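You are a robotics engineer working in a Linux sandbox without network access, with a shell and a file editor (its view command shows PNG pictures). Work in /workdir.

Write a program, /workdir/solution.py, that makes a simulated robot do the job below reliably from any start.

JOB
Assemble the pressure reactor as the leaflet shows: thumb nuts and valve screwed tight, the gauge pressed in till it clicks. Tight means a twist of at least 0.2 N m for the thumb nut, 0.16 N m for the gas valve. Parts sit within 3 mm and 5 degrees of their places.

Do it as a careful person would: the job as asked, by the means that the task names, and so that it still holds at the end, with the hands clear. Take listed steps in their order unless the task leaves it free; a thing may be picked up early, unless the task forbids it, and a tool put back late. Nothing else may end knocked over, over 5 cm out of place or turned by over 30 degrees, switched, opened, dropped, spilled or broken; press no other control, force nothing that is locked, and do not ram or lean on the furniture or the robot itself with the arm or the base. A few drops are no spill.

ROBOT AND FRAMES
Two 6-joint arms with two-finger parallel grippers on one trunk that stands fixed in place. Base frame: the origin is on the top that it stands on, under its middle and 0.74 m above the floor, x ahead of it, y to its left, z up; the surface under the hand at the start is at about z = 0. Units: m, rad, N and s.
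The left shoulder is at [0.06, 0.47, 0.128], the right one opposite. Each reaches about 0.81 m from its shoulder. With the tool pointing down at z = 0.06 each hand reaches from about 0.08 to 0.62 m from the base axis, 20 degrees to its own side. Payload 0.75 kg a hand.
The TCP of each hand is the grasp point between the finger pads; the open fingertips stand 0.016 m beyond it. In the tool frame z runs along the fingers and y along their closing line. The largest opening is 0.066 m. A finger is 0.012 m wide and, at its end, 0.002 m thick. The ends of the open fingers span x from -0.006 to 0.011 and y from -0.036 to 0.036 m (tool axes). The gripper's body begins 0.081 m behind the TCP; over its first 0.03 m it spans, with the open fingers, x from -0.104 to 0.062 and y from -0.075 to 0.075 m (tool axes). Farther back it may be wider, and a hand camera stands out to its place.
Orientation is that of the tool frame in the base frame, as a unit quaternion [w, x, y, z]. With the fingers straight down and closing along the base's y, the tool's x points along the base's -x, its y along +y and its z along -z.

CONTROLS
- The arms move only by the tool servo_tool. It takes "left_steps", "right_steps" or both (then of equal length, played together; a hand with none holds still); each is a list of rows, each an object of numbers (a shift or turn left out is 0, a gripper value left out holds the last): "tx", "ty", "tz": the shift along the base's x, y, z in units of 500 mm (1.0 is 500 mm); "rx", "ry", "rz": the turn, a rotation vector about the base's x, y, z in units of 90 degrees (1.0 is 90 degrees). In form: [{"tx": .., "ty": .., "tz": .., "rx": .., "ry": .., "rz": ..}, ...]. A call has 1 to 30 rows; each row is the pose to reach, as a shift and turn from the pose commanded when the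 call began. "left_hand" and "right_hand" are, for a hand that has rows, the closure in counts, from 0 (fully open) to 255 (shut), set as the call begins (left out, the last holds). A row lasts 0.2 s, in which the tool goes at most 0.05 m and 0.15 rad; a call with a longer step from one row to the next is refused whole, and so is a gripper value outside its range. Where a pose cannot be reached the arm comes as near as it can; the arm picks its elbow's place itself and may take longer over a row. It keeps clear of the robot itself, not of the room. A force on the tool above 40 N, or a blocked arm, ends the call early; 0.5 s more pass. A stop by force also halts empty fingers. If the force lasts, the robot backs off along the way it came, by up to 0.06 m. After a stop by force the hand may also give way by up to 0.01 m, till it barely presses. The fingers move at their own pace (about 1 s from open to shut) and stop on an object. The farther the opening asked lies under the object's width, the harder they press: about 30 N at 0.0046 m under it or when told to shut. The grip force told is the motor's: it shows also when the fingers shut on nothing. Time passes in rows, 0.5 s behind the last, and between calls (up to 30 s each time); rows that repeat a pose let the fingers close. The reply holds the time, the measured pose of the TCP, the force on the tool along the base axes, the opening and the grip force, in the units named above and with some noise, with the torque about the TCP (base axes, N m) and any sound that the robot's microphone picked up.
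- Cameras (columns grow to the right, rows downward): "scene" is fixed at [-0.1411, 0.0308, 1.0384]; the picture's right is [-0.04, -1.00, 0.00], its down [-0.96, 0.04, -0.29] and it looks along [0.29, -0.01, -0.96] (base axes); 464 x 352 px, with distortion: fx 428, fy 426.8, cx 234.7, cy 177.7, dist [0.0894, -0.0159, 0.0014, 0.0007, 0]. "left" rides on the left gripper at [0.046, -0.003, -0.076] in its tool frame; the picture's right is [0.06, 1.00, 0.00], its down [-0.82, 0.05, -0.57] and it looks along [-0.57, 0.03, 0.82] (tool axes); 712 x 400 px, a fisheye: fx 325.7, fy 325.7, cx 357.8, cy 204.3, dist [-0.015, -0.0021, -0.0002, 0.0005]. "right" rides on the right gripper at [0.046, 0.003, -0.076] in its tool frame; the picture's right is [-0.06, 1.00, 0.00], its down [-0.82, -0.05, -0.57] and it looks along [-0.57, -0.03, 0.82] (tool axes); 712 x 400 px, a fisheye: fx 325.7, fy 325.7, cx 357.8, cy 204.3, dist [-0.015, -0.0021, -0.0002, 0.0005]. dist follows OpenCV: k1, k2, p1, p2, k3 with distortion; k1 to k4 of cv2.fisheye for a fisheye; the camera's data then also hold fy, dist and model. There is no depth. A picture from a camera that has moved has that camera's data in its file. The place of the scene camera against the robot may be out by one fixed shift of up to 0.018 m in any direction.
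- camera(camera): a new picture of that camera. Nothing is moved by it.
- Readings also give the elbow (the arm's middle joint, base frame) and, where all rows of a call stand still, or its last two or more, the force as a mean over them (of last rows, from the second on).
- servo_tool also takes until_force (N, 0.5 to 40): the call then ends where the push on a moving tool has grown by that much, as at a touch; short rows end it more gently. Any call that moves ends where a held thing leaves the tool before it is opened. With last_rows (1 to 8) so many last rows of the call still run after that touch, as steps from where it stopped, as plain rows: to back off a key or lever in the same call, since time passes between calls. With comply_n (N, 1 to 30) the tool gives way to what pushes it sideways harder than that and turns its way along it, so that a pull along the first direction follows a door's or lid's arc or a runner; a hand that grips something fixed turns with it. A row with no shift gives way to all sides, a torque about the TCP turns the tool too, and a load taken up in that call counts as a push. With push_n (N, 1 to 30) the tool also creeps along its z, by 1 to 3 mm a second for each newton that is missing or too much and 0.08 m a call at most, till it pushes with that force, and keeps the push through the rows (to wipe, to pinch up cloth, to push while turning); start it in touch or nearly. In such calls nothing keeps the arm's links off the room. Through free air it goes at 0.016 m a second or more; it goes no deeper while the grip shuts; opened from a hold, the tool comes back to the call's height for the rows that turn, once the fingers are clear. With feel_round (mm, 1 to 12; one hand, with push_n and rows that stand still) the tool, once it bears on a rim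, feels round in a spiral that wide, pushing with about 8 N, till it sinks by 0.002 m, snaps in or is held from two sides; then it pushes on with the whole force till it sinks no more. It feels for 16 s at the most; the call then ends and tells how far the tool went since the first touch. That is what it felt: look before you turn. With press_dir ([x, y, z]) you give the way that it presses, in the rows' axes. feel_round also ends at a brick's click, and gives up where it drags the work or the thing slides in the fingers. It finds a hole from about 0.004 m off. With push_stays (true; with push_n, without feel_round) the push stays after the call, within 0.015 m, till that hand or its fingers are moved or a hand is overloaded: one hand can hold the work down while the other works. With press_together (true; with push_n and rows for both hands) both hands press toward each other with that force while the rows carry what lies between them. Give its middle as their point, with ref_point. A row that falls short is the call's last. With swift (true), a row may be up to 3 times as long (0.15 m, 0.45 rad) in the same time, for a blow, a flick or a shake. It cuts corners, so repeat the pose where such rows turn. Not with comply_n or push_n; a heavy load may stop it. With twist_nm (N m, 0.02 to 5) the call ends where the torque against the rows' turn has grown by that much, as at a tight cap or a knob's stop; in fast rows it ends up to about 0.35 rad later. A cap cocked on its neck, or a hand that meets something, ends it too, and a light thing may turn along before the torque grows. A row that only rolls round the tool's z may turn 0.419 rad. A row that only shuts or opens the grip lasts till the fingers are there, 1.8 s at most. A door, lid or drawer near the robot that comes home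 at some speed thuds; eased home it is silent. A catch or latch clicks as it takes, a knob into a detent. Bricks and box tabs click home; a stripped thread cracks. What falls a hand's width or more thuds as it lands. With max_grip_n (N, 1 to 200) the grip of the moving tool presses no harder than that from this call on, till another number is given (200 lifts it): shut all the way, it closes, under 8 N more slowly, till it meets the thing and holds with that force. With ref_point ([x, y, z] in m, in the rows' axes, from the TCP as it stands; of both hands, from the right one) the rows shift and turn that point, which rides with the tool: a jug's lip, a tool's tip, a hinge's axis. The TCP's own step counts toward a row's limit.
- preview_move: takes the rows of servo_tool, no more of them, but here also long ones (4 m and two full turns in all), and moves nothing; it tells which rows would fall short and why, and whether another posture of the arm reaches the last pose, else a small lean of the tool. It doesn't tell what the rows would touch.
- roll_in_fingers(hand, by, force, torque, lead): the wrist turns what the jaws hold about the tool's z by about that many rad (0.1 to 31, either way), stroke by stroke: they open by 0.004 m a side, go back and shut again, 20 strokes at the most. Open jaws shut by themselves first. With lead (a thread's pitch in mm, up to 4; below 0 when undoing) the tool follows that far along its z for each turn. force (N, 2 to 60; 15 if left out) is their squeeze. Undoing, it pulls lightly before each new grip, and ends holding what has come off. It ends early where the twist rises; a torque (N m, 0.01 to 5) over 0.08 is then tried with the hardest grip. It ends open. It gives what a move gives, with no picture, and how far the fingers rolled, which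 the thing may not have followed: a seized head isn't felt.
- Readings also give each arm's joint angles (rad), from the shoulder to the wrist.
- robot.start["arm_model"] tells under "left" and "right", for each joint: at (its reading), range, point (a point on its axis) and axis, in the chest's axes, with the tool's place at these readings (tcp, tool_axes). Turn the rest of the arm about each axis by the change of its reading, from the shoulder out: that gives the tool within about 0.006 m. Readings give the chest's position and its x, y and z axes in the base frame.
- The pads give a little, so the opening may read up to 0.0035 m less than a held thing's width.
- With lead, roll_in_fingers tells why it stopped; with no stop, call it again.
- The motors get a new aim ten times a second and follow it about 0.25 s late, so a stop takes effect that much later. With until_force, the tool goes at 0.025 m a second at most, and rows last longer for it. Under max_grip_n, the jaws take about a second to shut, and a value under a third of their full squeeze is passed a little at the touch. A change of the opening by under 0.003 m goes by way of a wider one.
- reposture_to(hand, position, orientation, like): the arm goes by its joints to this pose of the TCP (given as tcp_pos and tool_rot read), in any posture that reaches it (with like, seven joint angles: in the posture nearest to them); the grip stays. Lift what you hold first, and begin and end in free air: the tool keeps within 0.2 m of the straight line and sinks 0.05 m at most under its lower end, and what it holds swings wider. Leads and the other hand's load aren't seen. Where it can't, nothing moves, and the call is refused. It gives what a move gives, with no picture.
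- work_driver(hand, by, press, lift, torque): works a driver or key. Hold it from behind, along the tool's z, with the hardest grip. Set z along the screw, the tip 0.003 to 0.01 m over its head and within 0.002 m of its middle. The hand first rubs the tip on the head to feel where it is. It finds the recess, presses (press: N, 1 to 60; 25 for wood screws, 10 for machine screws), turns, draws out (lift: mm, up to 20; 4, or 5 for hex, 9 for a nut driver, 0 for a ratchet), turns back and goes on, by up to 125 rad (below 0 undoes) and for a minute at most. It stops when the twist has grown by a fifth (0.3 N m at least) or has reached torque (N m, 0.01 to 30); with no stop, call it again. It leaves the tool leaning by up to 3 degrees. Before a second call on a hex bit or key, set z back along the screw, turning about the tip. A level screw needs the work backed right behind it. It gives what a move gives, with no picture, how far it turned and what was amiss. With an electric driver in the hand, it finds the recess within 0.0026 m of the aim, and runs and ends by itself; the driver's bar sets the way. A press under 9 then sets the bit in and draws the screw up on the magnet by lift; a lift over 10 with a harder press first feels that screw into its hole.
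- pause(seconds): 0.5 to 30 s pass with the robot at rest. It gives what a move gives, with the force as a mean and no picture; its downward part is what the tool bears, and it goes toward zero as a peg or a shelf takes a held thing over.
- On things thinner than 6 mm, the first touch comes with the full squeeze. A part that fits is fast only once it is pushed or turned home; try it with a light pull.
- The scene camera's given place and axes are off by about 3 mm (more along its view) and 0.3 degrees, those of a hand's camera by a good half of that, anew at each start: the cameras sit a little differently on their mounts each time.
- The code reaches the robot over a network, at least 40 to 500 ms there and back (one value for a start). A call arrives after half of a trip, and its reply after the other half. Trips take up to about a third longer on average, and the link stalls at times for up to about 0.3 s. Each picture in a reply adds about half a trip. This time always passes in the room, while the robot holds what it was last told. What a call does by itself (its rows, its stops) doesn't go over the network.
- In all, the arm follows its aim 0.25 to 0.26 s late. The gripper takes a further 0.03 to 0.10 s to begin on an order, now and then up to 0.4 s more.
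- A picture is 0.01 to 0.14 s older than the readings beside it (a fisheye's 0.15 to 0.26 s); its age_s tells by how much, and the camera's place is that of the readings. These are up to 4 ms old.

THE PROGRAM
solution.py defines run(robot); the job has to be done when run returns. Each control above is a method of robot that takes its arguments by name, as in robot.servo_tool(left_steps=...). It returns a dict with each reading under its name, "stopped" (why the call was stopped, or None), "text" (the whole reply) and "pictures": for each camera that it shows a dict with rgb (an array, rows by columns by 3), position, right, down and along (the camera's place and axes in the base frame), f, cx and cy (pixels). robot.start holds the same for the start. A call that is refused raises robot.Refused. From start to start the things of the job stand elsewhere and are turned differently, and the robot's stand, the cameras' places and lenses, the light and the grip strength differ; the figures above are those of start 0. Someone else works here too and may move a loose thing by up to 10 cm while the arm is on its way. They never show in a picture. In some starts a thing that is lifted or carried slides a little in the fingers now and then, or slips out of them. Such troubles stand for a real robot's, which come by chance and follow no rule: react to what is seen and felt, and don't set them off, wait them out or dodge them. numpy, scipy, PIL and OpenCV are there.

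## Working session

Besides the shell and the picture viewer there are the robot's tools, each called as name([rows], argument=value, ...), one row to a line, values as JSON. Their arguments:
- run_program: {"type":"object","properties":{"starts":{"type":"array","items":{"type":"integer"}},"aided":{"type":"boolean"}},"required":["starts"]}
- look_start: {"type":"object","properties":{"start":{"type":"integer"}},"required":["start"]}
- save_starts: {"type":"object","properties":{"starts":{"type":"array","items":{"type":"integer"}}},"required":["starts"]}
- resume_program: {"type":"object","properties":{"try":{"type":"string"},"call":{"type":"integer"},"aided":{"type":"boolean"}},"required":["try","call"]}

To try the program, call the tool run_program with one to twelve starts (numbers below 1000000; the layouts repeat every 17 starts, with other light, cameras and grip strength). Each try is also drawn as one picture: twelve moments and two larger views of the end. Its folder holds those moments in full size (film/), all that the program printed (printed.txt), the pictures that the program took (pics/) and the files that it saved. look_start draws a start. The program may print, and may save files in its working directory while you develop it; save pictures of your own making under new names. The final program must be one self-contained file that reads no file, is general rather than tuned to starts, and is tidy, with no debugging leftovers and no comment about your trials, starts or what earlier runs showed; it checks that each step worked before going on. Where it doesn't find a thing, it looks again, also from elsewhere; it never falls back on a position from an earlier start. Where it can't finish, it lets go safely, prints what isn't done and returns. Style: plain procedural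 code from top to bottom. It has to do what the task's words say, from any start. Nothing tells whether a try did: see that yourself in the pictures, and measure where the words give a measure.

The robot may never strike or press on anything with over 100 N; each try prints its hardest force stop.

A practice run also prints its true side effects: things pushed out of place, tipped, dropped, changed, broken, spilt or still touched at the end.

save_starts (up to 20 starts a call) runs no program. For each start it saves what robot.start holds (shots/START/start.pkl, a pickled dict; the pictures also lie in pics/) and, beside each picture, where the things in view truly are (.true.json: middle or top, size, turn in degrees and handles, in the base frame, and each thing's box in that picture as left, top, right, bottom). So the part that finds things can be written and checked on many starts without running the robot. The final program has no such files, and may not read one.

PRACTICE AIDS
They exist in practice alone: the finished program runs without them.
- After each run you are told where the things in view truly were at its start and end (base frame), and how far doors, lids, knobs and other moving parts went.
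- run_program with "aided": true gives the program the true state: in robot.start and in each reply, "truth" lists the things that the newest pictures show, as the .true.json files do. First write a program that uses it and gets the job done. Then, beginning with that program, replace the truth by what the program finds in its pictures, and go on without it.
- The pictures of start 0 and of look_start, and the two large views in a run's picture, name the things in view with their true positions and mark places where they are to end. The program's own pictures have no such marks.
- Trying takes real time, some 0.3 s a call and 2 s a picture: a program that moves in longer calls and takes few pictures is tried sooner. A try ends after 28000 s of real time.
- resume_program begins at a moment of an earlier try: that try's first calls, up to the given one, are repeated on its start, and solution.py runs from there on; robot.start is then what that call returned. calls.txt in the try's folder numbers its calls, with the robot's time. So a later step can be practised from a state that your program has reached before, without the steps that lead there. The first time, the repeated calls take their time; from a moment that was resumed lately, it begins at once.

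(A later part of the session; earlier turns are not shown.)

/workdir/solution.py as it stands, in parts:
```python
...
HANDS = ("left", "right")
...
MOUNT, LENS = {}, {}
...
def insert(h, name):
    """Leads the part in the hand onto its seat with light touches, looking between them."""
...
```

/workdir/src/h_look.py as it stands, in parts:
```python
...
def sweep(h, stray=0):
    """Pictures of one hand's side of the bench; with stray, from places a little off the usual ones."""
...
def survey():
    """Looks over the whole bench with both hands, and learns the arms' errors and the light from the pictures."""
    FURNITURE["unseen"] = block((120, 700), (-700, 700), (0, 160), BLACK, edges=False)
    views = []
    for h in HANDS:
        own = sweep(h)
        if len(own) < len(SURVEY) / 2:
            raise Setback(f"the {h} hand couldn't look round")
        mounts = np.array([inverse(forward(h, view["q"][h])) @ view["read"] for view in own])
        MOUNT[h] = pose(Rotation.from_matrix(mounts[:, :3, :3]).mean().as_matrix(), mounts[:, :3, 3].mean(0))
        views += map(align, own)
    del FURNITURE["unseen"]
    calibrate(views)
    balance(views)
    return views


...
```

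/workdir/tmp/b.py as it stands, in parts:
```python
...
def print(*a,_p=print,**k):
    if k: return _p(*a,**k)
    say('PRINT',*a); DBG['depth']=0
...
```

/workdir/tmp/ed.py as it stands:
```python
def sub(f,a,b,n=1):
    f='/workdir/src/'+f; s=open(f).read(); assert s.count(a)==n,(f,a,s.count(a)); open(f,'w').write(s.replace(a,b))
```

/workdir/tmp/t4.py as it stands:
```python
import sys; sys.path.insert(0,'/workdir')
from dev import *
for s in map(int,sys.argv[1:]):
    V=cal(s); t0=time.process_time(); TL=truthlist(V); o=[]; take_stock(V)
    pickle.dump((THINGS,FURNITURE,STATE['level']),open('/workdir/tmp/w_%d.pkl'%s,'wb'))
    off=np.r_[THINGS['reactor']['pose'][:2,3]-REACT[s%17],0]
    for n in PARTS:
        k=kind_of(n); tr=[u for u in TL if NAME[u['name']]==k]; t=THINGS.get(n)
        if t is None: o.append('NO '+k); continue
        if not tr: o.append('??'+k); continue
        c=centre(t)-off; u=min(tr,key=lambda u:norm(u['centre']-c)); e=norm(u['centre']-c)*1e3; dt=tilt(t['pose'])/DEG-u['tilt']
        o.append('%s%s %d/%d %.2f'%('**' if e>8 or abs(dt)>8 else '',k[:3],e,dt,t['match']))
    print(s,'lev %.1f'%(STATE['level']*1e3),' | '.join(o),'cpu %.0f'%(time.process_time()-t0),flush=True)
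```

```bash
cd /workdir && python3 - <<'E'
import sys; sys.path.insert(0,'/workdir/tmp')
from ed import sub
sub('h_look.py','''    views = []
    for h in HANDS:
        own = sweep(h)
''','''    views, again = [], bool(MOUNT)
    for h in HANDS:
        own = sweep(h, again)
''')
E
(python3 tmp/t4.py 105 106 107 108 109 119 > tmp/o1.txt 2>&1) & (python3 tmp/t4.py 122 103 113 115 117 102 > tmp/o2.txt 2>&1); wait; cat tmp/o1.txt tmp/o2.txt | cut -c1-220; cp -r src src_bak_044; cat src/*.py tmp/dbg.py tmp/b.py > solution.py; cat tmp/b.py; python3 -c "print([ (s,s%17) for s in range(177,200)])"
```

```text
105 lev -0.1 hea 2/0 0.67 | gas 2/1 0.84 | lin 4/0 0.77 | lid 5/1 0.83 | nut 2/0 0.88 | nut 1/0 0.86 | nut 3/1 0.89 | nut 3/1 0.87 | val 4/2 0.51 | gau 2/0 0.81 cpu 82
106 lev -1.3 hea 1/0 0.71 | gas 1/4 0.78 | lin 1/1 0.57 | lid 4/0 0.65 | nut 3/1 0.80 | nut 2/0 0.81 | nut 1/0 0.78 | nut 2/0 0.80 | val 1/0 0.64 | gau 1/0 0.78 cpu 62
107 lev -0.9 hea 2/0 0.74 | gas 2/1 0.83 | lin 3/0 0.91 | lid 2/0 0.67 | nut 4/0 0.80 | nut 1/0 0.82 | nut 2/0 0.82 | nut 3/1 0.87 | val 1/0 0.64 | gau 2/1 0.81 cpu 65
108 lev -1.1 hea 1/0 0.71 | gas 1/1 0.80 | lin 0/0 0.86 | lid 2/1 0.68 | nut 2/0 0.87 | nut 0/-1 0.62 | nut 2/0 0.77 | nut 1/0 0.75 | val 1/0 0.69 | gau 2/0 0.66 cpu 59
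109 lev 0.8 hea 2/0 0.70 | gas 1/0 0.81 | lin 2/0 0.85 | lid 1/0 0.84 | nut 0/0 0.87 | nut 0/1 0.89 | nut 1/0 0.91 | nut 1/0 0.84 | val 1/0 0.69 | gau 3/1 0.86 cpu 62
119 lev 0.0 hea 4/0 0.65 | gas 4/2 0.78 | lin 4/0 0.78 | lid 3/1 0.75 | nut 1/0 0.82 | nut 3/1 0.79 | nut 1/0 0.62 | nut 4/1 0.72 | val 2/0 0.71 | gau 2/0 0.75 cpu 64
122 lev -0.2 hea 2/0 0.68 | gas 3/1 0.80 | lin 4/0 0.82 | lid 4/0 0.75 | nut 2/1 0.86 | nut 3/1 0.81 | nut 1/0 0.83 | nut 2/2 0.78 | val 2/0 0.59 | gau 1/0 0.83 cpu 86
103 lev -0.7 hea 3/0 0.66 | gas 4/1 0.73 | lin 3/0 0.83 | lid 3/0 0.72 | nut 0/1 0.84 | nut 0/1 0.87 | nut 2/0 0.84 | nut 3/0 0.79 | val 1/1 0.70 | gau 1/1 0.80 cpu 58
113 lev -0.0 hea 1/0 0.75 | gas 1/0 0.83 | lin 1/0 0.83 | lid 1/0 0.75 | nut 2/0 0.83 | nut 1/0 0.71 | nut 2/0 0.72 | nut 1/0 0.61 | val 2/0 0.70 | gau 2/1 0.71 cpu 58
115 lev 0.2 hea 2/0 0.70 | gas 2/1 0.82 | lin 2/0 0.86 | lid 4/0 0.84 | nut 0/0 0.77 | nut 0/0 0.81 | nut 2/0 0.79 | nut 1/0 0.85 | val 4/0 0.76 | gau 1/0 0.82 cpu 61
117 lev 2.8 hea 3/0 0.68 | gas 2/2 0.78 | lin 3/1 0.85 | lid 3/0 0.75 | nut 2/1 0.82 | nut 4/0 0.78 | nut 3/1 0.72 | nut 4/-1 0.76 | val 5/0 0.67 | gau 3/-1 0.63 cpu 73
102 lev -2.3 hea 5/0 0.62 | gas 4/2 0.73 | lin 4/0 0.75 | lid 5/1 0.80 | nut 1/0 0.69 | nut 3/1 0.72 | nut 3/0 0.77 | nut 3/0 0.59 | val 2/0 0.71 | gau 4/-2 0.64 cpu 63
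_run=run
def print(*a,_p=print,**k):
    if k: return _p(*a,**k)
    say('PRINT',*a); DBG['depth']=0
hook('attempt',lambda r,s,*a:(say('STEP',s.__name__,a,r),'reactor' in STATE and checkpoint((s.__name__,*a))))
def run(robot):
    try: _run(Proxy(robot))
    except Exception: say(traceback.format_exc())
[(177, 7), (178, 8), (179, 9), (180, 10), (181, 11), (182, 12), (183, 13), (184, 14), (185, 15), (186, 16), (187, 0), (188, 1), (189, 2), (190, 3), (191, 4), (192, 5), (193, 6), (194, 7), (195, 8), (196, 9), (197, 10), (198, 11), (199, 12)]
```

run_program(starts=[164,179,188,190,191,192,181,177,178,180,182,183], aided=true)

```text
start 164: the program ran to its end; ended at 3049 s after 2536 calls; force stops 0; side effects: none; picture: runs/044_start164/film.png
truly, at the start (base frame, m): white liner middle [0.331, 0.11, 0.046], turned -81.0 degrees; liner lid middle [0.079, 0.063, 0.008], turned 64.0 degrees; red gasket middle [0.205, 0.296, 0.029], turned -101.0 degrees; reactor head middle [0.312, 0.274, 0.041], turned -101.0 degrees; thumb nut middle [0.167, -0.273, 0.016], turned -163.0 degrees; thumb nut middle [0.063, -0.226, 0.013], turned 88.0 degrees; thumb nut middle [0.073, -0.113, 0.016], turned -119.0 degrees; thumb nut middle [0.309, -0.043, 0.012], turned 75.0 degrees; gas valve middle [0.237, -0.201, 0.042], turned -73.0 degrees; pressure gauge middle [0.077, -0.042, 0.038], turned 70.0 degrees; leaflet middle [0.473, -0.046, 0.133], turned -90.0 degrees; parts board middle [0.193, -0.171, 0.012], turned -92.0 degrees; parts board middle [0.268, 0.283, 0.016], turned -101.0 degrees; red sample tube middle [0.311, -0.465, 0.101], turned -90.0 degrees; blue sample tube middle [0.363, -0.465, 0.101], turned -90.0 degrees; green sample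 tube middle [0.259, -0.465, 0.101], turned -90.0 degrees
truly, at the end (base frame, m): reactor head middle [0.235, 0.04, 0.139], turned -91.0 degrees; thumb nut middle [0.264, 0.069, 0.142], turned -178.0 degrees; thumb nut middle [0.264, 0.011, 0.142], turned -37.0 degrees; thumb nut middle [0.206, 0.069, 0.142], turned -88.0 degrees; thumb nut middle [0.206, 0.011, 0.142], turned 164.0 degrees; gas valve middle [0.237, -0.201, 0.042], turned -73.0 degrees; pressure gauge middle [0.077, -0.042, 0.038], turned 70.0 degrees; yellow sample tube middle [0.207, -0.465, 0.101], turned -90.0 degrees; green sample tube middle [0.259, -0.465, 0.101], turned -90.0 degrees; red sample tube middle [0.311, -0.465, 0.101], turned -90.0 degrees; parts board middle [0.268, 0.283, 0.016], turned -101.0 degrees; parts board middle [0.193, -0.171, 0.012], turned -92.0 degrees; blue sample tube middle [0.363, -0.465, 0.101], turned -90.0 degrees; tube holder middle [0.285, -0.465, 0.026], turned -90.0 degrees; leaflet middle [0.473, -0.046, 0.133], turned -90.0 degrees

start 179: the program ran to its end; ended at 1676 s after 922 calls; force stops 0; side effects: none; picture: runs/044_start179/film.png
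truly, at the start (base frame, m): white liner middle [0.479, 0.374, 0.046], turned -167.0 degrees; liner lid middle [0.067, 0.311, 0.008], turned 95.0 degrees; red gasket middle [0.156, 0.133, 0.029], turned -79.0 degrees; reactor head middle [0.264, 0.154, 0.041], turned -79.0 degrees; thumb nut middle [0.043, -0.164, 0.016], turned -116.0 degrees; thumb nut middle [0.409, -0.16, 0.016], turned -78.0 degrees; thumb nut middle [0.309, -0.228, 0.013], turned -84.0 degrees; thumb nut middle [0.109, -0.169, 0.028], turned 75.0 degrees; gas valve middle [0.021, -0.249, 0.013], turned 103.0 degrees; pressure gauge middle [0.228, -0.315, 0.038], turned 10.0 degrees; leaflet middle [0.534, -0.09, 0.133], turned -90.0 degrees; parts board middle [0.219, 0.146, 0.016], turned -79.0 degrees; parts board middle [0.176, -0.194, 0.012], turned -84.0 degrees; green sample tube middle [0.309, -0.515, 0.101], turned -90.0 degrees; red sample tube middle [0.361, -0.515, 0.101], turned -90.0 degrees; yellow sample tube middle [0.257, -0.515, 0.101], turned -90.0 degrees
truly, at the end (base frame, m): reactor head middle [0.285, -0.01, 0.139], turned 179.0 degrees; thumb nut middle [0.256, -0.039, 0.142], turned -159.0 degrees; thumb nut middle [0.314, 0.019, 0.142], turned -110.0 degrees; thumb nut middle [0.256, 0.019, 0.142], turned -169.0 degrees; thumb nut middle [0.314, -0.039, 0.142], turned 45.0 degrees; gas valve middle [0.289, -0.017, 0.18], turned -63.0 degrees; pressure gauge middle [0.285, -0.01, 0.236], turned -92.0 degrees; yellow sample tube middle [0.257, -0.515, 0.101], turned -90.0 degrees; parts board middle [0.176, -0.194, 0.012], turned -84.0 degrees; green sample tube middle [0.309, -0.515, 0.101], turned -90.0 degrees; parts board middle [0.219, 0.146, 0.016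], turned -79.0 degrees; red sample tube middle [0.361, -0.515, 0.101], turned -90.0 degrees; blue sample tube middle [0.413, -0.515, 0.101], turned -90.0 degrees; tube holder middle [0.335, -0.515, 0.026], turned -90.0 degrees

start 188: the program ran to its end; ended at 2041 s after 945 calls; force stops 0; side effects: none; picture: runs/044_start188/film.png
truly, at the start (base frame, m): white liner middle [0.364, 0.25, 0.046], turned 63.0 degrees; liner lid middle [0.244, 0.348, 0.008], turned 44.0 degrees; red gasket middle [0.109, 0.204, 0.029], turned -83.0 degrees; reactor head middle [0.219, 0.216, 0.041], turned -83.0 degrees; thumb nut middle [0.373, -0.093, 0.016], turned -71.0 degrees; thumb nut middle [0.076, -0.29, 0.016], turned 150.0 degrees; thumb nut middle [0.255, -0.22, 0.028], turned 149.0 degrees; thumb nut middle [0.136, 0.022, 0.016], turned -170.0 degrees; gas valve middle [0.331, -0.211, 0.03], turned 162.0 degrees; pressure gauge middle [0.193, -0.283, 0.038], turned -22.0 degrees; leaflet middle [0.505, -0.022, 0.133], turned -91.0 degrees; parts board middle [0.18, -0.202, 0.012], turned -66.0 degrees; parts board middle [0.174, 0.211, 0.016], turned -83.0 degrees; green sample tube middle [0.309, -0.515, 0.101], turned -90.0 degrees; red sample tube middle [0.361, -0.515, 0.101], turned -90.0 degrees; yellow sample tube middle [0.257, -0.515, 0.101], turned -90.0 degrees
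truly, at the end (base frame, m): reactor head middle [0.286, -0.01, 0.139], turned -91.0 degrees; thumb nut middle [0.314, 0.019, 0.142], turned -13.0 degrees; thumb nut middle [0.256, 0.019, 0.142], turned 147.0 degrees; thumb nut middle [0.314, -0.039, 0.142], turned 129.0 degrees; thumb nut middle [0.256, -0.039, 0.142], turned 148.0 degrees; gas valve middle [0.281, -0.016, 0.18], turned -125.0 degrees; pressure gauge middle [0.286, -0.01, 0.236], turned -89.0 degrees; parts board middle [0.174, 0.211, 0.016], turned -83.0 degrees; yellow sample tube middle [0.257, -0.515, 0.101], turned -90.0 degrees; parts board middle [0.18, -0.202, 0.012], turned -66.0 degrees; green sample tube middle [0.309, -0.515, 0.101], turned -90.0 degrees; red sample tube middle [0.361, -0.515, 0.101], turned -90.0 degrees; blue sample tube middle [0.413, -0.515, 0.101], turned -90.0 degrees; tube holder middle [0.335, -0.515, 0.026], turned -90.0 degrees

start 190: the program ran to its end; ended at 1711 s after 847 calls; force stops 0; side effects: none; picture: runs/044_start190/film.png
truly, at the start (base frame, m): white liner middle [0.225, 0.3, 0.046], turned -64.0 degrees; liner lid middle [0.454, 0.258, 0.008], turned -37.0 degrees; red gasket middle [0.25, 0.14, 0.029], turned -90.0 degrees; reactor head middle [0.36, 0.14, 0.041], turned -90.0 degrees; thumb nut middle [0.22, 0.043, 0.016], turned 39.0 degrees; thumb nut middle [0.29, -0.361, 0.028], turned 62.0 degrees; thumb nut middle [0.141, -0.126, 0.016], turned 29.0 degrees; thumb nut middle [0.455, -0.332, 0.016], turned -164.0 degrees; gas valve middle [0.125, -0.211, 0.02], turned 146.0 degrees; pressure gauge middle [0.385, -0.247, 0.038], turned 22.0 degrees; parts board middle [0.315, 0.14, 0.016], turned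 -90.0 degrees; parts board middle [0.249, -0.28, 0.012], turned -114.0 degrees; leaflet middle [0.584, -0.14, 0.133], turned -90.0 degrees
truly, at the end (base frame, m): reactor head middle [0.335, -0.06, 0.139], turned -90.0 degrees; thumb nut middle [0.306, -0.031, 0.142], turned 9.0 degrees; thumb nut middle [0.364, -0.031, 0.142], turned 98.0 degrees; thumb nut middle [0.306, -0.089, 0.142], turned -12.0 degrees; thumb nut middle [0.364, -0.089, 0.142], turned -167.0 degrees; gas valve middle [0.342, -0.064, 0.18], turned -38.0 degrees; pressure gauge middle [0.335, -0.06, 0.236], turned -91.0 degrees; parts board middle [0.249, -0.28, 0.012], turned -114.0 degrees; yellow sample tube middle [0.307, -0.565, 0.101], turned -90.0 degrees; parts board middle [0.315, 0.14, 0.016], turned -90.0 degrees; green sample tube middle [0.359, -0.565, 0.101], turned -90.0 degrees; red sample tube middle [0.411, -0.565, 0.101], turned -90.0 degrees; blue sample tube middle [0.463, -0.565, 0.101], turned -90.0 degrees; tube holder middle [0.385, -0.565, 0.026], turned -90.0 degrees

start 191: the program ran to its end; ended at 1472 s after 796 calls; force stops 0; side effects: none; picture: runs/044_start191/film.png
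truly, at the start (base frame, m): white liner middle [0.379, 0.097, 0.046], turned -11.0 degrees; liner lid middle [0.057, 0.295, 0.008], turned 80.0 degrees; red gasket middle [0.165, 0.272, 0.029], turned -84.0 degrees; reactor head middle [0.275, 0.284, 0.041], turned -84.0 degrees; thumb nut middle [0.187, -0.017, 0.016], turned -78.0 degrees; thumb nut middle [0.1, -0.01, 0.016], turned 83.0 degrees; thumb nut middle [0.344, -0.221, 0.016], turned -156.0 degrees; thumb nut middle [0.2, -0.084, 0.028], turned -131.0 degrees; gas valve middle [0.36, 0.028, 0.03], turned -113.0 degrees; pressure gauge middle [0.159, 0.083, 0.038], turned -10.0 degrees; parts board middle [0.265, -0.11, 0.012], turned -90.0 degrees; leaflet middle [0.522, 0.004, 0.133], turned -90.0 degrees; parts board middle [0.23, 0.279, 0.016], turned -84.0 degrees; green sample tube middle [0.309, -0.415, 0.101], turned -90.0 degrees; yellow sample tube middle [0.257, -0.415, 0.101], turned -90.0 degrees; red sample tube middle [0.361, -0.415, 0.101], turned -90.0 degrees
truly, at the end (base frame, m): reactor head middle [0.285, 0.09, 0.139], turned -90.0 degrees; thumb nut middle [0.256, 0.119, 0.142], turned -94.0 degrees; thumb nut middle [0.314, 0.119, 0.142], turned 96.0 degrees; thumb nut middle [0.256, 0.061, 0.142], turned -128.0 degrees; thumb nut middle [0.314, 0.061, 0.142], turned -131.0 degrees; gas valve middle [0.286, 0.082, 0.18], turned -81.0 degrees; pressure gauge middle [0.285, 0.09, 0.236], turned -90.0 degrees; yellow sample tube middle [0.257, -0.415, 0.101], turned -90.0 degrees; green sample tube middle [0.309, -0.415, 0.101], turned -90.0 degrees; parts board middle [0.23, 0.279, 0.016], turned -84.0 degrees; blue sample tube middle [0.413, -0.415, 0.101], turned -90.0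 degrees; tube holder middle [0.335, -0.415, 0.026], turned -90.0 degrees; parts board middle [0.265, -0.11, 0.012], turned -90.0 degrees

start 192: the program ran to its end; ended at 1734 s after 957 calls; force stops 0; side effects: none; picture: runs/044_start192/film.png
truly, at the start (base frame, m): white liner middle [0.464, 0.234, 0.046], turned 25.0 degrees; liner lid middle [0.132, 0.091, 0.008], turned 98.0 degrees; red gasket middle [0.226, 0.169, 0.029], turned -85.0 degrees; reactor head middle [0.336, 0.178, 0.041], turned -85.0 degrees; thumb nut middle [0.297, -0.293, 0.016], turned -8.0 degrees; thumb nut middle [0.249, -0.118, 0.016], turned 41.0 degrees; thumb nut middle [0.142, 0.055, 0.016], turned -165.0 degrees; thumb nut middle [0.109, -0.254, 0.016], turned 8.0 degrees; gas valve middle [0.358, -0.05, 0.03], turned 160.0 degrees; pressure gauge middle [0.252, -0.187, 0.05], turned -137.0 degrees; parts board middle [0.291, 0.174, 0.016], turned -85.0 degrees; parts board middle [0.265, -0.21, 0.012], turned -90.0 degrees; leaflet middle [0.534, -0.09, 0.133], turned -90.0 degrees
truly, at the end (base frame, m): reactor head middle [0.284, -0.01, 0.139], turned 180.0 degrees; thumb nut middle [0.256, -0.039, 0.142], turned -2.0 degrees; thumb nut middle [0.314, -0.039, 0.142], turned -6.0 degrees; thumb nut middle [0.256, 0.019, 0.142], turned -176.0 degrees; thumb nut middle [0.314, 0.019, 0.142], turned -108.0 degrees; gas valve middle [0.276, -0.009, 0.18], turned 171.0 degrees; pressure gauge middle [0.284, -0.01, 0.236], turned -89.0 degrees; yellow sample tube middle [0.257, -0.515, 0.101], turned -90.0 degrees; green sample tube middle [0.309, -0.515, 0.101], turned -90.0 degrees; parts board middle [0.265, -0.21, 0.012], turned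 -90.0 degrees; parts board middle [0.291, 0.174, 0.016], turned -85.0 degrees; red sample tube middle [0.361, -0.515, 0.101], turned -90.0 degrees; blue sample tube middle [0.413, -0.515, 0.101], turned -90.0 degrees; tube holder middle [0.335, -0.515, 0.026], turned -90.0 degrees

start 181: the program ran to its end; ended at 2394 s after 1314 calls; force stops 0; side effects: none; picture: runs/044_start181/film.png
truly, at the start (base frame, m): white liner middle [0.331, 0.109, 0.046], turned -81.0 degrees; liner lid middle [0.079, 0.063, 0.008], turned 64.0 degrees; red gasket middle [0.205, 0.296, 0.029], turned -101.0 degrees; reactor head middle [0.312, 0.274, 0.041], turned -101.0 degrees; thumb nut middle [0.167, -0.273, 0.016], turned -163.0 degrees; thumb nut middle [0.063, -0.226, 0.013], turned 88.0 degrees; thumb nut middle [0.073, -0.113, 0.016], turned -119.0 degrees; thumb nut middle [0.309, -0.044, 0.012], turned 75.0 degrees; gas valve middle [0.237, -0.202, 0.042], turned -73.0 degrees; pressure gauge middle [0.077, -0.042, 0.038], turned 70.0 degrees; leaflet middle [0.473, -0.046, 0.133], turned -90.0 degrees; parts board middle [0.193, -0.171, 0.012], turned -92.0 degrees; parts board middle [0.268, 0.283, 0.016], turned -101.0 degrees; green sample tube middle [0.259, -0.465, 0.101], turned -90.0 degrees; red sample tube middle [0.311, -0.465, 0.101], turned -90.0 degrees; yellow sample tube middle [0.207, -0.465, 0.101], turned -90.0 degrees
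truly, at the end (base frame, m): reactor head middle [0.235, 0.039, 0.139], turned -91.0 degrees; thumb nut middle [0.264, 0.069, 0.142], turned 88.0 degrees; thumb nut middle [0.264, 0.011, 0.142], turned -58.0 degrees; thumb nut middle [0.206, 0.069, 0.142], turned 119.0 degrees; thumb nut middle [0.206, 0.011, 0.142], turned 169.0 degrees; gas valve middle [0.236, 0.032, 0.18], turned -81.0 degrees; pressure gauge middle [0.235, 0.039, 0.236], turned -90.0 degrees; yellow sample tube middle [0.207, -0.465, 0.101], turned -90.0 degrees; green sample tube middle [0.259, -0.465, 0.101], turned -90.0 degrees; red sample tube middle [0.311, -0.465, 0.101], turned -90.0 degrees; parts board middle [0.268, 0.284, 0.016], turned -102.0 degrees; parts board middle [0.193, -0.171, 0.012], turned -92.0 degrees; blue sample tube middle [0.363, -0.465, 0.101], turned -90.0 degrees; tube holder middle [0.285, -0.465, 0.026], turned -90.0 degrees; leaflet middle [0.473, -0.046, 0.133], turned -90.0 degrees

start 177: the program ran to its end; ended at 1481 s after 817 calls; force stops 0; side effects: none; picture: runs/044_start177/film.png
truly, at the start (base frame, m): white liner middle [0.326, 0.352, 0.046], turned 154.0 degrees; liner lid middle [0.315, 0.257, 0.008], turned -111.0 degrees; red gasket middle [0.18, 0.099, 0.029], turned -78.0 degrees; reactor head middle [0.288, 0.122, 0.041], turned -78.0 degrees; thumb nut middle [0.4, -0.292, 0.016], turned 157.0 degrees; thumb nut middle [0.118, -0.194, 0.016], turned 57.0 degrees; thumb nut middle [0.402, -0.112, 0.016], turned 118.0 degrees; thumb nut middle [0.162, -0.04, 0.016], turned 73.0 degrees; gas valve middle [0.336, -0.392, 0.03], turned -155.0 degrees; pressure gauge middle [0.106, -0.255, 0.038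], turned -53.0 degrees; parts board middle [0.244, 0.113, 0.016], turned -78.0 degrees; parts board middle [0.265, -0.26, 0.012], turned -90.0 degrees; leaflet middle [0.534, -0.14, 0.133], turned -90.0 degrees; green sample tube middle [0.309, -0.565, 0.101], turned -90.0 degrees; red sample tube middle [0.361, -0.565, 0.101], turned -90.0 degrees; yellow sample tube middle [0.257, -0.565, 0.101], turned -90.0 degrees
truly, at the end (base frame, m): reactor head middle [0.285, -0.059, 0.139], turned 0.0 degrees; thumb nut middle [0.256, -0.089, 0.142], turned 160.0 degrees; thumb nut middle [0.314, -0.089, 0.142], turned 8.0 degrees; thumb nut middle [0.314, -0.031, 0.142], turned 109.0 degrees; thumb nut middle [0.256, -0.031, 0.142], turned 29.0 degrees; gas valve middle [0.287, -0.067, 0.18], turned -73.0 degrees; pressure gauge middle [0.285, -0.059, 0.236], turned -88.0 degrees; parts board middle [0.265, -0.26, 0.012], turned -90.0 degrees; yellow sample tube middle [0.257, -0.565, 0.101], turned -90.0 degrees; parts board middle [0.244, 0.113, 0.016], turned -78.0 degrees; green sample tube middle [0.309, -0.565, 0.101], turned -90.0 degrees; red sample tube middle [0.361, -0.565, 0.101], turned -90.0 degrees; blue sample tube middle [0.413, -0.565, 0.101], turned -90.0 degrees; tube holder middle [0.335, -0.565, 0.026], turned -90.0 degrees; leaflet middle [0.534, -0.14, 0.133], turned -90.0 degrees

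start 178: the program ran to its end; ended at 1568 s after 854 calls; force stops 0; side effects: none; picture: runs/044_start178/film.png
truly, at the start (base frame, m): white liner middle [0.344, 0.298, 0.046], turned 75.0 degrees; liner lid middle [0.106, 0.323, 0.008], turned -150.0 degrees; red gasket middle [0.222, 0.168, 0.029], turned -96.0 degrees; reactor head middle [0.332, 0.155, 0.041], turned -96.0 degrees; thumb nut middle [0.155, 0.022, 0.016], turned -81.0 degrees; thumb nut middle [0.257, -0.118, 0.012], turned 73.0 degrees; thumb nut middle [0.099, -0.266, 0.016], turned 13.0 degrees; thumb nut middle [0.151, -0.118, 0.016], turned 77.0 degrees; gas valve middle [0.207, -0.179, 0.042], turned -49.0 degrees; pressure gauge middle [0.214, -0.301, 0.038], turned 171.0 degrees; parts board middle [0.287, 0.16, 0.016], turned -96.0 degrees; parts board middle [0.253, -0.236, 0.012], turned -104.0 degrees; leaflet middle [0.52, -0.027, 0.133], turned -91.0 degrees; green sample tube middle [0.309, -0.515, 0.101], turned -90.0 degrees; red sample tube middle [0.361, -0.515, 0.101], turned -90.0 degrees; yellow sample tube middle [0.257, -0.515, 0.101], turned -90.0 degrees
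truly, at the end (base frame, m): reactor head middle [0.285, -0.01, 0.139], turned 180.0 degrees; thumb nut middle [0.314, -0.039, 0.142], turned -127.0 degrees; thumb nut middle [0.256, 0.019, 0.142], turned 25.0 degrees; thumb nut middle [0.256, -0.039, 0.142], turned -30.0 degrees; thumb nut middle [0.314, 0.019, 0.142], turned 92.0 degrees; gas valve middle [0.285, -0.018, 0.18], turned -89.0 degrees; pressure gauge middle [0.285, -0.01, 0.236], turned -91.0 degrees; yellow sample tube middle [0.257, -0.515, 0.101], turned -90.0 degrees; parts board middle [0.253, -0.236, 0.012], turned -104.0 degrees; green sample tube middle [0.309, -0.515, 0.101], turned -90.0 degrees; parts board middle [0.287, 0.161, 0.016], turned -97.0 degrees; red sample tube middle [0.361, -0.515, 0.101], turned -90.0 degrees; blue sample tube middle [0.413, -0.515, 0.101], turned -90.0 degrees; tube holder middle [0.335, -0.515, 0.026], turned -90.0 degrees

start 180: the program ran to its end; ended at 1700 s after 892 calls; force stops 0; side effects: none; picture: runs/044_start180/film.png
truly, at the start (base frame, m): white liner middle [0.371, 0.047, 0.046], turned -99.0 degrees; liner lid middle [0.131, 0.321, 0.008], turned 113.0 degrees; red gasket middle [0.1, 0.155, 0.029], turned -100.0 degrees; reactor head middle [0.208, 0.136, 0.041], turned -100.0 degrees; thumb nut middle [0.308, -0.136, 0.016], turned 45.0 degrees; thumb nut middle [0.231, -0.304, 0.028], turned 64.0 degrees; thumb nut middle [0.258, 0.014, 0.016], turned -91.0 degrees; thumb nut middle [0.394, -0.086, 0.016], turned -49.0 degrees; gas valve middle [0.237, -0.179, 0.03], turned -83.0 degrees; pressure gauge middle [0.33, -0.361, 0.038], turned 98.0 degrees; leaflet middle [0.534, -0.14, 0.133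], turned -90.0 degrees; parts board middle [0.164, 0.144, 0.016], turned -100.0 degrees; parts board middle [0.131, -0.237, 0.012], turned -99.0 degrees; green sample tube middle [0.309, -0.565, 0.101], turned -90.0 degrees; red sample tube middle [0.361, -0.565, 0.101], turned -90.0 degrees; yellow sample tube middle [0.257, -0.565, 0.101], turned -90.0 degrees
truly, at the end (base frame, m): reactor head middle [0.285, -0.06, 0.139], turned 180.0 degrees; thumb nut middle [0.314, -0.089, 0.142], turned 29.0 degrees; thumb nut middle [0.256, -0.089, 0.142], turned 64.0 degrees; thumb nut middle [0.256, -0.031, 0.142], turned -107.0 degrees; thumb nut middle [0.314, -0.031, 0.142], turned -127.0 degrees; gas valve middle [0.288, -0.067, 0.18], turned -70.0 degrees; pressure gauge middle [0.285, -0.06, 0.236], turned -89.0 degrees; parts board middle [0.131, -0.237, 0.012], turned -99.0 degrees; parts board middle [0.164, 0.144, 0.016], turned -100.0 degrees; yellow sample tube middle [0.257, -0.565, 0.101], turned -90.0 degrees; green sample tube middle [0.309, -0.565, 0.101], turned -90.0 degrees; red sample tube middle [0.361, -0.565, 0.101], turned -90.0 degrees; blue sample tube middle [0.413, -0.565, 0.101], turned -90.0 degrees; tube holder middle [0.335, -0.565, 0.026], turned -90.0 degrees; leaflet middle [0.534, -0.14, 0.133], turned -90.0 degrees

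start 182: the program ran to its end; ended at 5204 s after 4321 calls; force stops 0; side effects: none; picture: runs/044_start182/film.png
truly, at the start (base frame, m): white liner middle [0.204, 0.323, 0.046], turned 60.0 degrees; liner lid middle [0.295, 0.303, 0.008], turned -131.0 degrees; red gasket middle [0.111, 0.176, 0.029], turned -85.0 degrees; reactor head middle [0.221, 0.186, 0.041], turned -85.0 degrees; thumb nut middle [0.233, -0.317, 0.016], turned 178.0 degrees; thumb nut middle [0.351, -0.202, 0.016], turned -121.0 degrees; thumb nut middle [0.318, -0.054, 0.016], turned -25.0 degrees; thumb nut middle [0.309, -0.118, 0.016], turned -88.0 degrees; gas valve middle [0.046, -0.084, 0.03], turned 68.0 degrees; pressure gauge middle [0.296, 0.129, 0.022], turned 125.0 degrees; leaflet middle [0.484, -0.09, 0.133], turned -90.0 degrees; parts board middle [0.176, 0.182, 0.016], turned -85.0 degrees; parts board middle [0.2, -0.234, 0.012], turned -95.0 degrees; blue sample tube middle [0.363, -0.513, 0.101], turned -90.0 degrees; red sample tube middle [0.311, -0.513, 0.101], turned -90.0 degrees; green sample tube middle [0.259, -0.515, 0.101], turned -90.0 degrees
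truly, at the end (base frame, m): reactor head middle [0.235, -0.01, 0.139], turned -91.0 degrees; thumb nut middle [0.206, -0.039, 0.142], turned -176.0 degrees; thumb nut middle [0.264, -0.039, 0.142], turned -127.0 degrees; thumb nut middle [0.206, 0.019, 0.142], turned -62.0 degrees; thumb nut middle [0.264, 0.019, 0.142], turned -119.0 degrees; gas valve middle [0.046, -0.084, 0.03], turned 68.0 degrees; pressure gauge middle [0.296, 0.129, 0.022], turned 125.0 degrees; yellow sample tube middle [0.207, -0.515, 0.101], turned -90.0 degrees; parts board middle [0.2, -0.234, 0.012], turned -95.0 degrees; green sample tube middle [0.259, -0.515, 0.101], turned -90.0 degrees; parts board middle [0.176, 0.182, 0.016], turned -85.0 degrees; red sample tube middle [0.311, -0.513, 0.101], turned -90.0 degrees; blue sample tube middle [0.363, -0.513, 0.101], turned -90.0 degrees; tube holder middle [0.285, -0.515, 0.026], turned -90.0 degrees; leaflet middle [0.484, -0.09, 0.133], turned -90.0 degrees

start 183: the program ran to its end; ended at 2412 s after 1371 calls; force stops 0; side effects: none; picture: runs/044_start183/film.png
truly, at the start (base frame, m): white liner middle [0.507, 0.189, 0.046], turned -171.0 degrees; liner lid middle [0.3, 0.355, 0.008], turned 93.0 degrees; red gasket middle [0.253, 0.158, 0.029], turned -95.0 degrees; reactor head middle [0.363, 0.148, 0.041], turned -95.0 degrees; thumb nut middle [0.197, 0.013, 0.016], turned -50.0 degrees; thumb nut middle [0.315, 0.033, 0.016], turned -130.0 degrees; thumb nut middle [0.363, 0.037, 0.016], turned -49.0 degrees; thumb nut middle [0.412, -0.041, 0.016], turned 45.0 degrees; gas valve middle [0.176, -0.169, 0.042], turned 87.0 degrees; pressure gauge middle [0.443, -0.138, 0.038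], turned -154.0 degrees; parts board middle [0.318, 0.152, 0.016], turned -95.0 degrees; parts board middle [0.171, -0.238, 0.012], turned -114.0 degrees; leaflet middle [0.584, -0.14, 0.133], turned -90.0 degrees
truly, at the end (base frame, m): reactor head middle [0.334, -0.059, 0.139], turned -90.0 degrees; thumb nut middle [0.364, -0.031, 0.142], turned -86.0 degrees; thumb nut middle [0.306, -0.031, 0.142], turned -149.0 degrees; thumb nut middle [0.364, -0.089, 0.142], turned -25.0 degrees; thumb nut middle [0.306, -0.089, 0.142], turned 15.0 degrees; gas valve middle [0.335, -0.067, 0.18], turned -87.0 degrees; pressure gauge middle [0.334, -0.059, 0.236], turned -90.0 degrees; parts board middle [0.171, -0.238, 0.012], turned -114.0 degrees; parts board middle [0.318, 0.152, 0.016], turned -95.0 degrees; yellow sample tube middle [0.307, -0.565, 0.101], turned -90.0 degrees; green sample tube middle [0.359, -0.565, 0.101], turned -90.0 degrees; red sample tube middle [0.411, -0.565, 0.101], turned -90.0 degrees; tube holder middle [0.385, -0.565, 0.026], turned -90.0 degrees; blue sample tube middle [0.463, -0.565, 0.101], turned -90.0 degrees
```

```bash
cd /workdir; for s in 164 179 188 190 191 192 181 177 178 180 182 183; do echo "== $s"; grep "SETBACK\|DRAG\|Traceback\|PRINT" runs/044_start$s/log.txt | grep -v "PRINT Setback" | cut -c1-150; done
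```

```text
== 164
696 t1180 c180 SETBACK in send a part slipped out of the fingers
826 t1312 c182 SETBACK in send a part slipped out of the fingers
1079 t1566 c188 SETBACK in send a part slipped out of the fingers
1080 t1567 c188 SETBACK in send a part slipped out of the fingers
1488 t1982 c196 SETBACK in send a part slipped out of the fingers
1559 t2055 c198 SETBACK in send a part slipped out of the fingers
1868 t2372 c205 SETBACK in send a part slipped out of the fingers
2097 t2604 c209 SETBACK in send a part slipped out of the fingers
2244 t2751 c211 SETBACK in send a part slipped out of the fingers
2407 t2916 c214 SETBACK in screw the first nut doesn't get tight
2529 t3038 c215 SETBACK in send a part slipped out of the fingers
2536 t3049 c216 PRINT Not done: tightening the nuts; putting on the valve; tightening the valve; pressing in the gauge.
== 179
212 t418 c125 SETBACK in pick the fingers missed the first nut
745 t1369 c197 SETBACK in pick the fingers missed the valve
765 t1414 c210 SETBACK in pick the fingers missed the valve
922 t1676 c240 PRINT The reactor is assembled.
== 188
208 t511 c143 SETBACK in send a part slipped out of the fingers
329 t771 c175 SETBACK in send a part slipped out of the fingers
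778 t1718 c222 SETBACK in pick the valve slipped out
945 t2041 c254 PRINT The reactor is assembled.
== 190
847 t1711 c215 PRINT The reactor is assembled.
== 191
189 t402 c132 SETBACK in pick the nut isn't where it was
796 t1472 c204 PRINT The reactor is assembled.
== 192
747 t1408 c197 SETBACK in pick the fingers missed the valve
957 t1734 c235 PRINT The reactor is assembled.
== 181
774 t1553 c187 SETBACK in screw the third nut doesn't get tight
960 t1811 c193 SETBACK in send a part slipped out of the fingers
1314 t2394 c223 PRINT The reactor is assembled.
== 177
817 t1481 c202 PRINT The reactor is assembled.
== 178
854 t1568 c219 PRINT The reactor is assembled.
== 180
892 t1700 c213 PRINT The reactor is assembled.
== 182
1075 t1643 c200 SETBACK in send a part slipped out of the fingers
1417 t2013 c206 SETBACK in screw the second nut doesn't get tight
1589 t2192 c209 SETBACK in screw the first nut doesn't get tight
1977 t2618 c217 SETBACK in screw the first nut doesn't get tight
3228 t4038 c244 SETBACK in screw the first nut doesn't get tight
3519 t4343 c248 SETBACK in screw the fourth nut doesn't get tight
3734 t4577 c252 SETBACK in screw the fourth nut doesn't get tight
3856 t4698 c253 SETBACK in send a part slipped out of the fingers
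4318 t5196 c261 SETBACK in screw the first nut doesn't get tight
4321 t5204 c262 PRINT Not done: tightening the nuts; putting on the valve; tightening the valve; pressing in the gauge.
== 183
110 t263 c104 SETBACK in pick the lid isn't where it was
971 t1796 c206 SETBACK in send a part slipped out of the fingers
1371 t2412 c237 PRINT The reactor is assembled.
```

```bash
cd /workdir && grep -n "SCREW\|SETBACK\|STEP" runs/044_start164/log.txt | cut -c1-110 | sed -n 8,70p; ls -la --time-style=full-iso runs/044_start*/log.txt | cut -c30-
```

```text
343:318 t552 c146 STEP put_on ('third nut',) True
388:356 t623 c159 STEP put_on ('fourth nut',) True
390:356 t623 c159 SCREW first nut 0.075
444:438 t747 c161 STEP screw_down ('first nut', 0.075) True
446:438 t747 c161 SCREW second nut 0.075
497:498 t852 c167 STEP screw_down ('second nut', 0.075) True
499:498 t852 c167 SCREW third nut 0.075
553:560 t969 c173 STEP screw_down ('third nut', 0.075) True
555:560 t969 c173 SCREW fourth nut 0.075
609:629 t1096 c178 STEP screw_down ('fourth nut', 0.075) True
611:629 t1096 c178 SCREW first nut 0.27
625:649 t1130 c179 SCREW second nut 0.27
638:663 t1146 c179 SCREW third nut 0.27
665:696 t1180 c180 SETBACK in send a part slipped out of the fingers
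668:700 t1185 c180 SCREW first nut 0.27
689:730 t1217 c181 SCREW second nut 0.27
759:826 t1312 c182 SETBACK in send a part slipped out of the fingers
762:830 t1317 c182 SCREW first nut 0.27
771:844 t1332 c183 SCREW second nut 0.27
797:878 t1366 c184 SCREW third nut 0.27
836:931 t1419 c185 SCREW fourth nut 0.27
845:942 t1432 c186 SCREW first nut 0.27
938:1079 t1566 c188 SETBACK in send a part slipped out of the fingers
940:1080 t1567 c188 SETBACK in send a part slipped out of the fingers
942:1081 t1569 c188 SCREW first nut 0.27
959:1105 t1594 c189 SCREW second nut 0.27
968:1116 t1606 c189 SCREW third nut 0.27
982:1139 t1630 c190 SCREW fourth nut 0.27
989:1147 t1639 c190 SCREW first nut 0.27
1012:1176 t1669 c191 SCREW second nut 0.27
1098:1293 t1784 c193 SCREW third nut 0.27
1136:1346 t1837 c194 SCREW fourth nut 0.27
1148:1359 t1851 c194 SCREW first nut 0.27
1241:1488 t1982 c196 SETBACK in send a part slipped out of the fingers
1244:1492 t1987 c196 SCREW first nut 0.27
1253:1503 t2000 c197 SCREW second nut 0.27
1296:1559 t2055 c198 SETBACK in send a part slipped out of the fingers
1299:1563 t2060 c198 SCREW first nut 0.27
1308:1574 t2073 c198 SCREW second nut 0.27
1318:1585 t2085 c199 SCREW third nut 0.27
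1359:1641 t2142 c200 SCREW fourth nut 0.27
1367:1651 t2154 c200 SCREW first nut 0.27
1376:1661 t2165 c201 SCREW second nut 0.27
1386:1674 t2179 c202 SCREW third nut 0.27
1429:1733 t2238 c203 SCREW fourth nut 0.27
1437:1742 t2248 c203 SCREW first nut 0.27
1527:1868 t2372 c205 SETBACK in send a part slipped out of the fingers
1530:1872 t2377 c205 SCREW first nut 0.27
1539:1883 t2390 c205 SCREW second nut 0.27
1561:1916 t2423 c206 SCREW third nut 0.27
1583:1948 t2454 c207 SCREW fourth nut 0.27
1591:1957 t2465 c207 SCREW first nut 0.27
1690:2097 t2604 c209 SETBACK in send a part slipped out of the fingers
1693:2101 t2609 c209 SCREW first nut 0.27
1702:2112 t2621 c210 SCREW second nut 0.27
1797:2244 t2751 c211 SETBACK in send a part slipped out of the fingers
1800:2248 t2756 c211 SCREW first nut 0.27
1915:2407 t2916 c214 SETBACK in screw the first nut doesn't get tight
1917:2408 t2917 c214 SCREW first nut 0.27
2002:2529 t3038 c215 SETBACK in send a part slipped out of the fingers
2005:2532 t3041 c215 STEP tighten_nuts () False
2007:2533 t3043 c215 STEP recover (True,) True
2010:2536 t3049 c216 STEP clear_hands () True
89 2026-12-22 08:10:18.048258039 +0000 runs/044_start164/log.txt
44 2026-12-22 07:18:22.016150647 +0000 runs/044_start177/log.txt
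63 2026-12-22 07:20:49.484155729 +0000 runs/044_start178/log.txt
65 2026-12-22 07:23:06.604160455 +0000 runs/044_start179/log.txt
43 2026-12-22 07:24:57.072164262 +0000 runs/044_start180/log.txt
37 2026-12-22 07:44:19.968204341 +0000 runs/044_start181/log.txt
16 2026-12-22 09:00:33.720361972 +0000 runs/044_start182/log.txt
26 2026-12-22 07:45:29.932206752 +0000 runs/044_start183/log.txt
83 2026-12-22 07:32:30.932179904 +0000 runs/044_start188/log.txt
04 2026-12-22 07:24:47.264163924 +0000 runs/044_start190/log.txt
81 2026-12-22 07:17:53.184149653 +0000 runs/044_start191/log.txt
59 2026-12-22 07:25:44.428165894 +0000 runs/044_start192/log.txt
```

```bash
cd /workdir && awk '$1>=640 && $1<=700' runs/044_start164/log.txt | grep -v "fit#" | sed 's/TRUE [a-z]* nut//; s/tilt [0-9]* z//g' | cut -c1-200
```

```text
640 t1121 c178   spin 0.10 felt 0.117 lag 0.55 turned 38.4 [  1.2   1.  147.7] [1.4, -4.1, 7.2] 24.8  [0.264, 0.069, 0.142] yaw -176.0  [0.127, 0.158] -90.0  [0.118, 0.16]
641 t1122 c178   spin 0.10 felt 0.209 lag 1.07 turned 38.5 [  0.8   0.9 147.2] [1.1, -3.6, 5.5] 24.8  [0.264, 0.069, 0.142] yaw -176.0  [0.127, 0.158] -90.0  [0.118, 0.16]
642 t1123 c178   spin 0.10 felt 0.260 lag 1.37 turned 38.6 [  0.9   0.7 146.8] [1.4, -3.1, 5.3] 24.8  [0.264, 0.069, 0.142] yaw -177.0  [0.127, 0.158] -90.0  [0.118, 0.16]
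643 t1124 c179   spin 0.10 felt 0.202 lag 0.91 turned 38.7 [  0.8   0.4 146.4] [0.7, -3.8, 2.9] 25.0  [0.264, 0.069, 0.142] yaw -178.0  [0.127, 0.158] -90.0  [0.118, 0.16]
644 t1125 c179   spin 0.10 felt 0.161 lag 0.73 turned 38.8 [  0.7   0.2 145.9] [-0.4, -2.7, 1.9] 25.0  [0.264, 0.069, 0.142] yaw -178.0  [0.127, 0.158] -90.0  [0.118, 0.16]
645 t1126 c179   spin 0.10 felt 0.201 lag 1.09 turned 38.9 [  1.    0.1 145.6] [1.4, -4.0, 6.2] 25.0  [0.264, 0.069, 0.142] yaw -178.0  [0.127, 0.158] -90.0  [0.118, 0.16]
646 t1127 c179   spin 0.10 felt 0.324 lag 1.40 turned 39.0 [  1.    0.  145.2] [0.9, -3.4, 4.9] 25.2  [0.264, 0.069, 0.142] yaw -178.0  [0.127, 0.158] -90.0  [0.118, 0.16]
649 t1130 c179   glide left [ 0.1  2.4 -2.2]  [-2.2, 5.0, -2.1] 42.1 
649 t1130 c179 SCREW second nut 0.27
650 t1133 c179   travel left [205.9  11.8 199. ] [ 0.8  1.7 -1.5]
652 t1135 c179   settle left 1 [ 0.1 -0.8 -0.5] [-0.2 -0.2  0.1]  [0.2, -0.9, 1.6]
653 t1136 c179   grip left 24.4 25.2 20.6 True
654 t1137 c179   spin 0.10 felt 0.025 lag 0.28 turned 36.9 [  1.   -0.3 146.4] [-0.1, -0.4, 7.2] 24.4  [0.206, 0.011, 0.143] yaw -138.0  [0.127, 0.158] -90.0  [0.118, 0.16]
655 t1138 c179   spin 0.30 felt 0.171 lag 1.17 turned 37.0 [  0.7  -0.2 146.3] [-1.7, 0.5, 4.5] 24.4  [0.206, 0.011, 0.143] yaw -154.0  [0.127, 0.158] -90.0  [0.118, 0.16]
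656 t1139 c179   spin 0.10 felt 0.146 lag 0.88 turned 37.3 [  0.6  -0.1 146.3] [-0.2, -2.4, 6.6] 24.4  [0.206, 0.011, 0.143] yaw -160.0  [0.127, 0.158] -90.0  [0.118, 0.16]
657 t1140 c179   spin 0.10 felt 0.159 lag 0.74 turned 37.4 [  0.4  -0.1 146.2] [-0.3, 0.6, 3.3] 24.4  [0.206, 0.011, 0.143] yaw -165.0  [0.127, 0.158] -90.0  [0.118, 0.16]
658 t1141 c179   spin 0.10 felt 0.198 lag 1.13 turned 37.5 [  0.1  -0.2 146.4] [1.2, -3.6, 6.6] 24.4  [0.206, 0.011, 0.142] yaw -170.0  [0.127, 0.158] -90.0  [0.118, 0.16]
659 t1142 c179   spin 0.10 felt 0.238 lag 0.91 turned 37.6 [ -0.    0.  146.2] [1.1, -3.9, 6.8] 24.4  [0.206, 0.011, 0.142] yaw -175.0  [0.127, 0.158] -90.0  [0.118, 0.16]
660 t1143 c179   spin 0.10 felt 0.288 lag 1.33 turned 37.7 [  0.1   0.  146.1] [2.3, -5.5, 6.5] 24.4  [0.206, 0.011, 0.142] yaw -179.0  [0.127, 0.158] -90.0  [0.118, 0.16]
663 t1146 c179   glide left [-0.8  0.5 -0.8]  [-1.2, 6.0, -2.3] 41.8 
663 t1146 c179 SCREW third nut 0.27
664 t1149 c179   travel left [263.3  11.6 201. ] [0.6 1.6 0.4]
667 t1152 c180   settle left 2 [ 1.1 -0.  -0. ] [-0.3 -0.2  0.2]  [2.2, -6.2, 1.8]
668 t1153 c180   grip left 24.9 25.2 21.0 True
669 t1154 c180   spin 0.10 felt 0.001 lag 0.24 turned 37.5 [  0.6  -0.2 148. ] [0.3, -1.3, 3.2] 24.9  [0.264, 0.011, 0.142] yaw -10.0  [0.127, 0.158] -90.0  [0.118, 0.16]
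670 t1155 c180   spin 0.30 felt 0.159 lag 1.13 turned 37.6 [  0.4  -0.4 147.9] [-0.5, -4.7, 6.3] 25.0  [0.264, 0.011, 0.142] yaw -24.0  [0.127, 0.158] -90.0  [0.118, 0.16]
671 t1156 c180   spin 0.10 felt 0.180 lag 0.87 turned 37.9 [ -0.   -1.  147.5] [0.7, -5.7, 5.6] 24.9  [0.264, 0.011, 0.142] yaw -25.0  [0.127, 0.158] -90.0  [0.118, 0.16]
672 t1157 c180   spin 0.10 felt 0.192 lag 1.03 turned 38.0 [ -0.8  -1.4 147.4] [-0.1, -3.1, 6.0] 24.9  [0.264, 0.011, 0.142] yaw -25.0  [0.127, 0.158] -90.0  [0.118, 0.16]
673 t1158 c180   spin 0.10 felt 0.222 lag 1.19 turned 38.1 [ -1.3  -1.9 147.3] [0.5, -2.4, 4.4] 24.9  [0.264, 0.011, 0.142] yaw -26.0  [0.127, 0.158] -90.0  [0.118, 0.16]
674 t1159 c180   spin 0.10 felt 0.072 lag 0.55 turned 38.2 [ -2.6  -2.5 147.3] [-2.0, 2.1, 4.5] 24.4  [0.264, 0.011, 0.142] yaw -27.0  [0.127, 0.158] -90.0  [0.118, 0.16]
675 t1160 c180   spin 0.30 felt 0.084 lag 0.92 turned 38.3 [ -6.3  -3.2 147.1] [-4.4, 4.6, 8.1] 22.9  [0.264, 0.011, 0.142] yaw -27.0  [0.127, 0.158] -90.0  [0.118, 0.16]
678 t1163 c180   spin -1.09 felt -0.020 lag -0.85 turned 38.6 [ -7.   -2.8 148.3] [-0.2, 0.8, 0.1] 41.5  [0.264, 0.011, 0.142] yaw -27.0  [0.127, 0.158] -90.0  [0.118, 0.16]
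680 t1164 c180   settle left 2 [-0.1  0.3 -0.3] [ 0.4 -0.1  0.2]  [-1.3, 3.0, -0.9]
681 t1166 c180   grip left 25.1 25.2 21.2 True
682 t1167 c180   spin 0.10 felt 0.178 lag 0.95 turned 38.6 [  0.5  -1.  147.5] [2.1, -4.1, 6.7] 25.1  [0.264, 0.011, 0.142] yaw -27.0  [0.127, 0.158] -90.0  [0.118, 0.16]
683 t1168 c180   spin 0.10 felt 0.150 lag 0.89 turned 38.7 [  0.1  -1.8 147.3] [1.3, -3.5, 4.7] 24.7  [0.264, 0.011, 0.142] yaw -27.0  [0.127, 0.158] -90.0  [0.118, 0.16]
684 t1169 c180   spin 0.10 felt 0.232 lag 1.11 turned 38.8 [ -0.   -2.4 147.1] [0.0, -2.4, 3.3] 24.8  [0.264, 0.011, 0.142] yaw -27.0  [0.127, 0.158] -90.0  [0.118, 0.16]
685 t1170 c180   spin 0.10 felt 0.053 lag 0.52 turned 38.8 [ -1.1  -3.6 147. ] [0.3, -2.5, 3.7] 24.6  [0.264, 0.011, 0.142] yaw -27.0  [0.127, 0.158] -90.0  [0.118, 0.16]
686 t1171 c180   spin 0.30 felt 0.063 lag 0.50 turned 39.0 [ -4.7  -5.6 147.1] [-3.0, 3.5, 1.6] 22.2  [0.264, 0.011, 0.142] yaw -27.0  [0.127, 0.158] -90.0  [0.118, 0.16]
689 t1174 c180   spin -0.70 felt -0.002 lag -0.83 turned 39.3 [ -4.8  -5.5 147.7] [0.7, -2.3, 0.2] 41.4  [0.264, 0.011, 0.142] yaw -27.0  [0.127, 0.158] -90.0  [0.118, 0.16]
691 t1175 c180   settle left 2 [-0.1 -0.3  1.4] [-0.6 -0.   0.5]  [-2.4, 4.8, -1.5]
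692 t1176 c180   grip left 24.9 25.2 20.8 True
693 t1178 c180   spin 0.10 felt 0.028 lag 0.65 turned 39.3 [  0.5  -1.9 149.1] [1.5, -4.4, 5.9] 24.9  [0.264, 0.011, 0.142] yaw -28.0  [0.127, 0.158] -90.0  [0.118, 0.16]
694 t1178 c180   spin 0.30 felt 0.050 lag 0.73 turned 39.3 [ -0.9  -3.2 149.1] [-0.8, -2.7, 3.0] 24.7  [0.264, 0.011, 0.142] yaw -28.0  [0.127, 0.158] -90.0  [0.118, 0.16]
695 t1179 c180   spin 0.30 felt 0.010 lag 0.47 turned 39.6 [ -5.5  -6.5 149.4] [-2.8, -3.5, 1.4] 21.9  [0.264, 0.011, 0.142] yaw -28.0  [0.127, 0.158] -90.0  [0.118, 0.16]
696 t1179 c180 TEXT servo_tool ['stopped in row 1 (left hand): the held thing left the tool; the commanded pose is now the measured one']
696 t1180 c180 SETBACK in send a part slipped out of the fingers
699 t1184 c180   glide left [-0.7  0.  12.7]  [-2.3, 6.6, -3.3] 41.6 
699 t1184 c180 PRINT Setback: a part slipped out of the fingers.
700 t1185 c180 SCREW first nut 0.27
```

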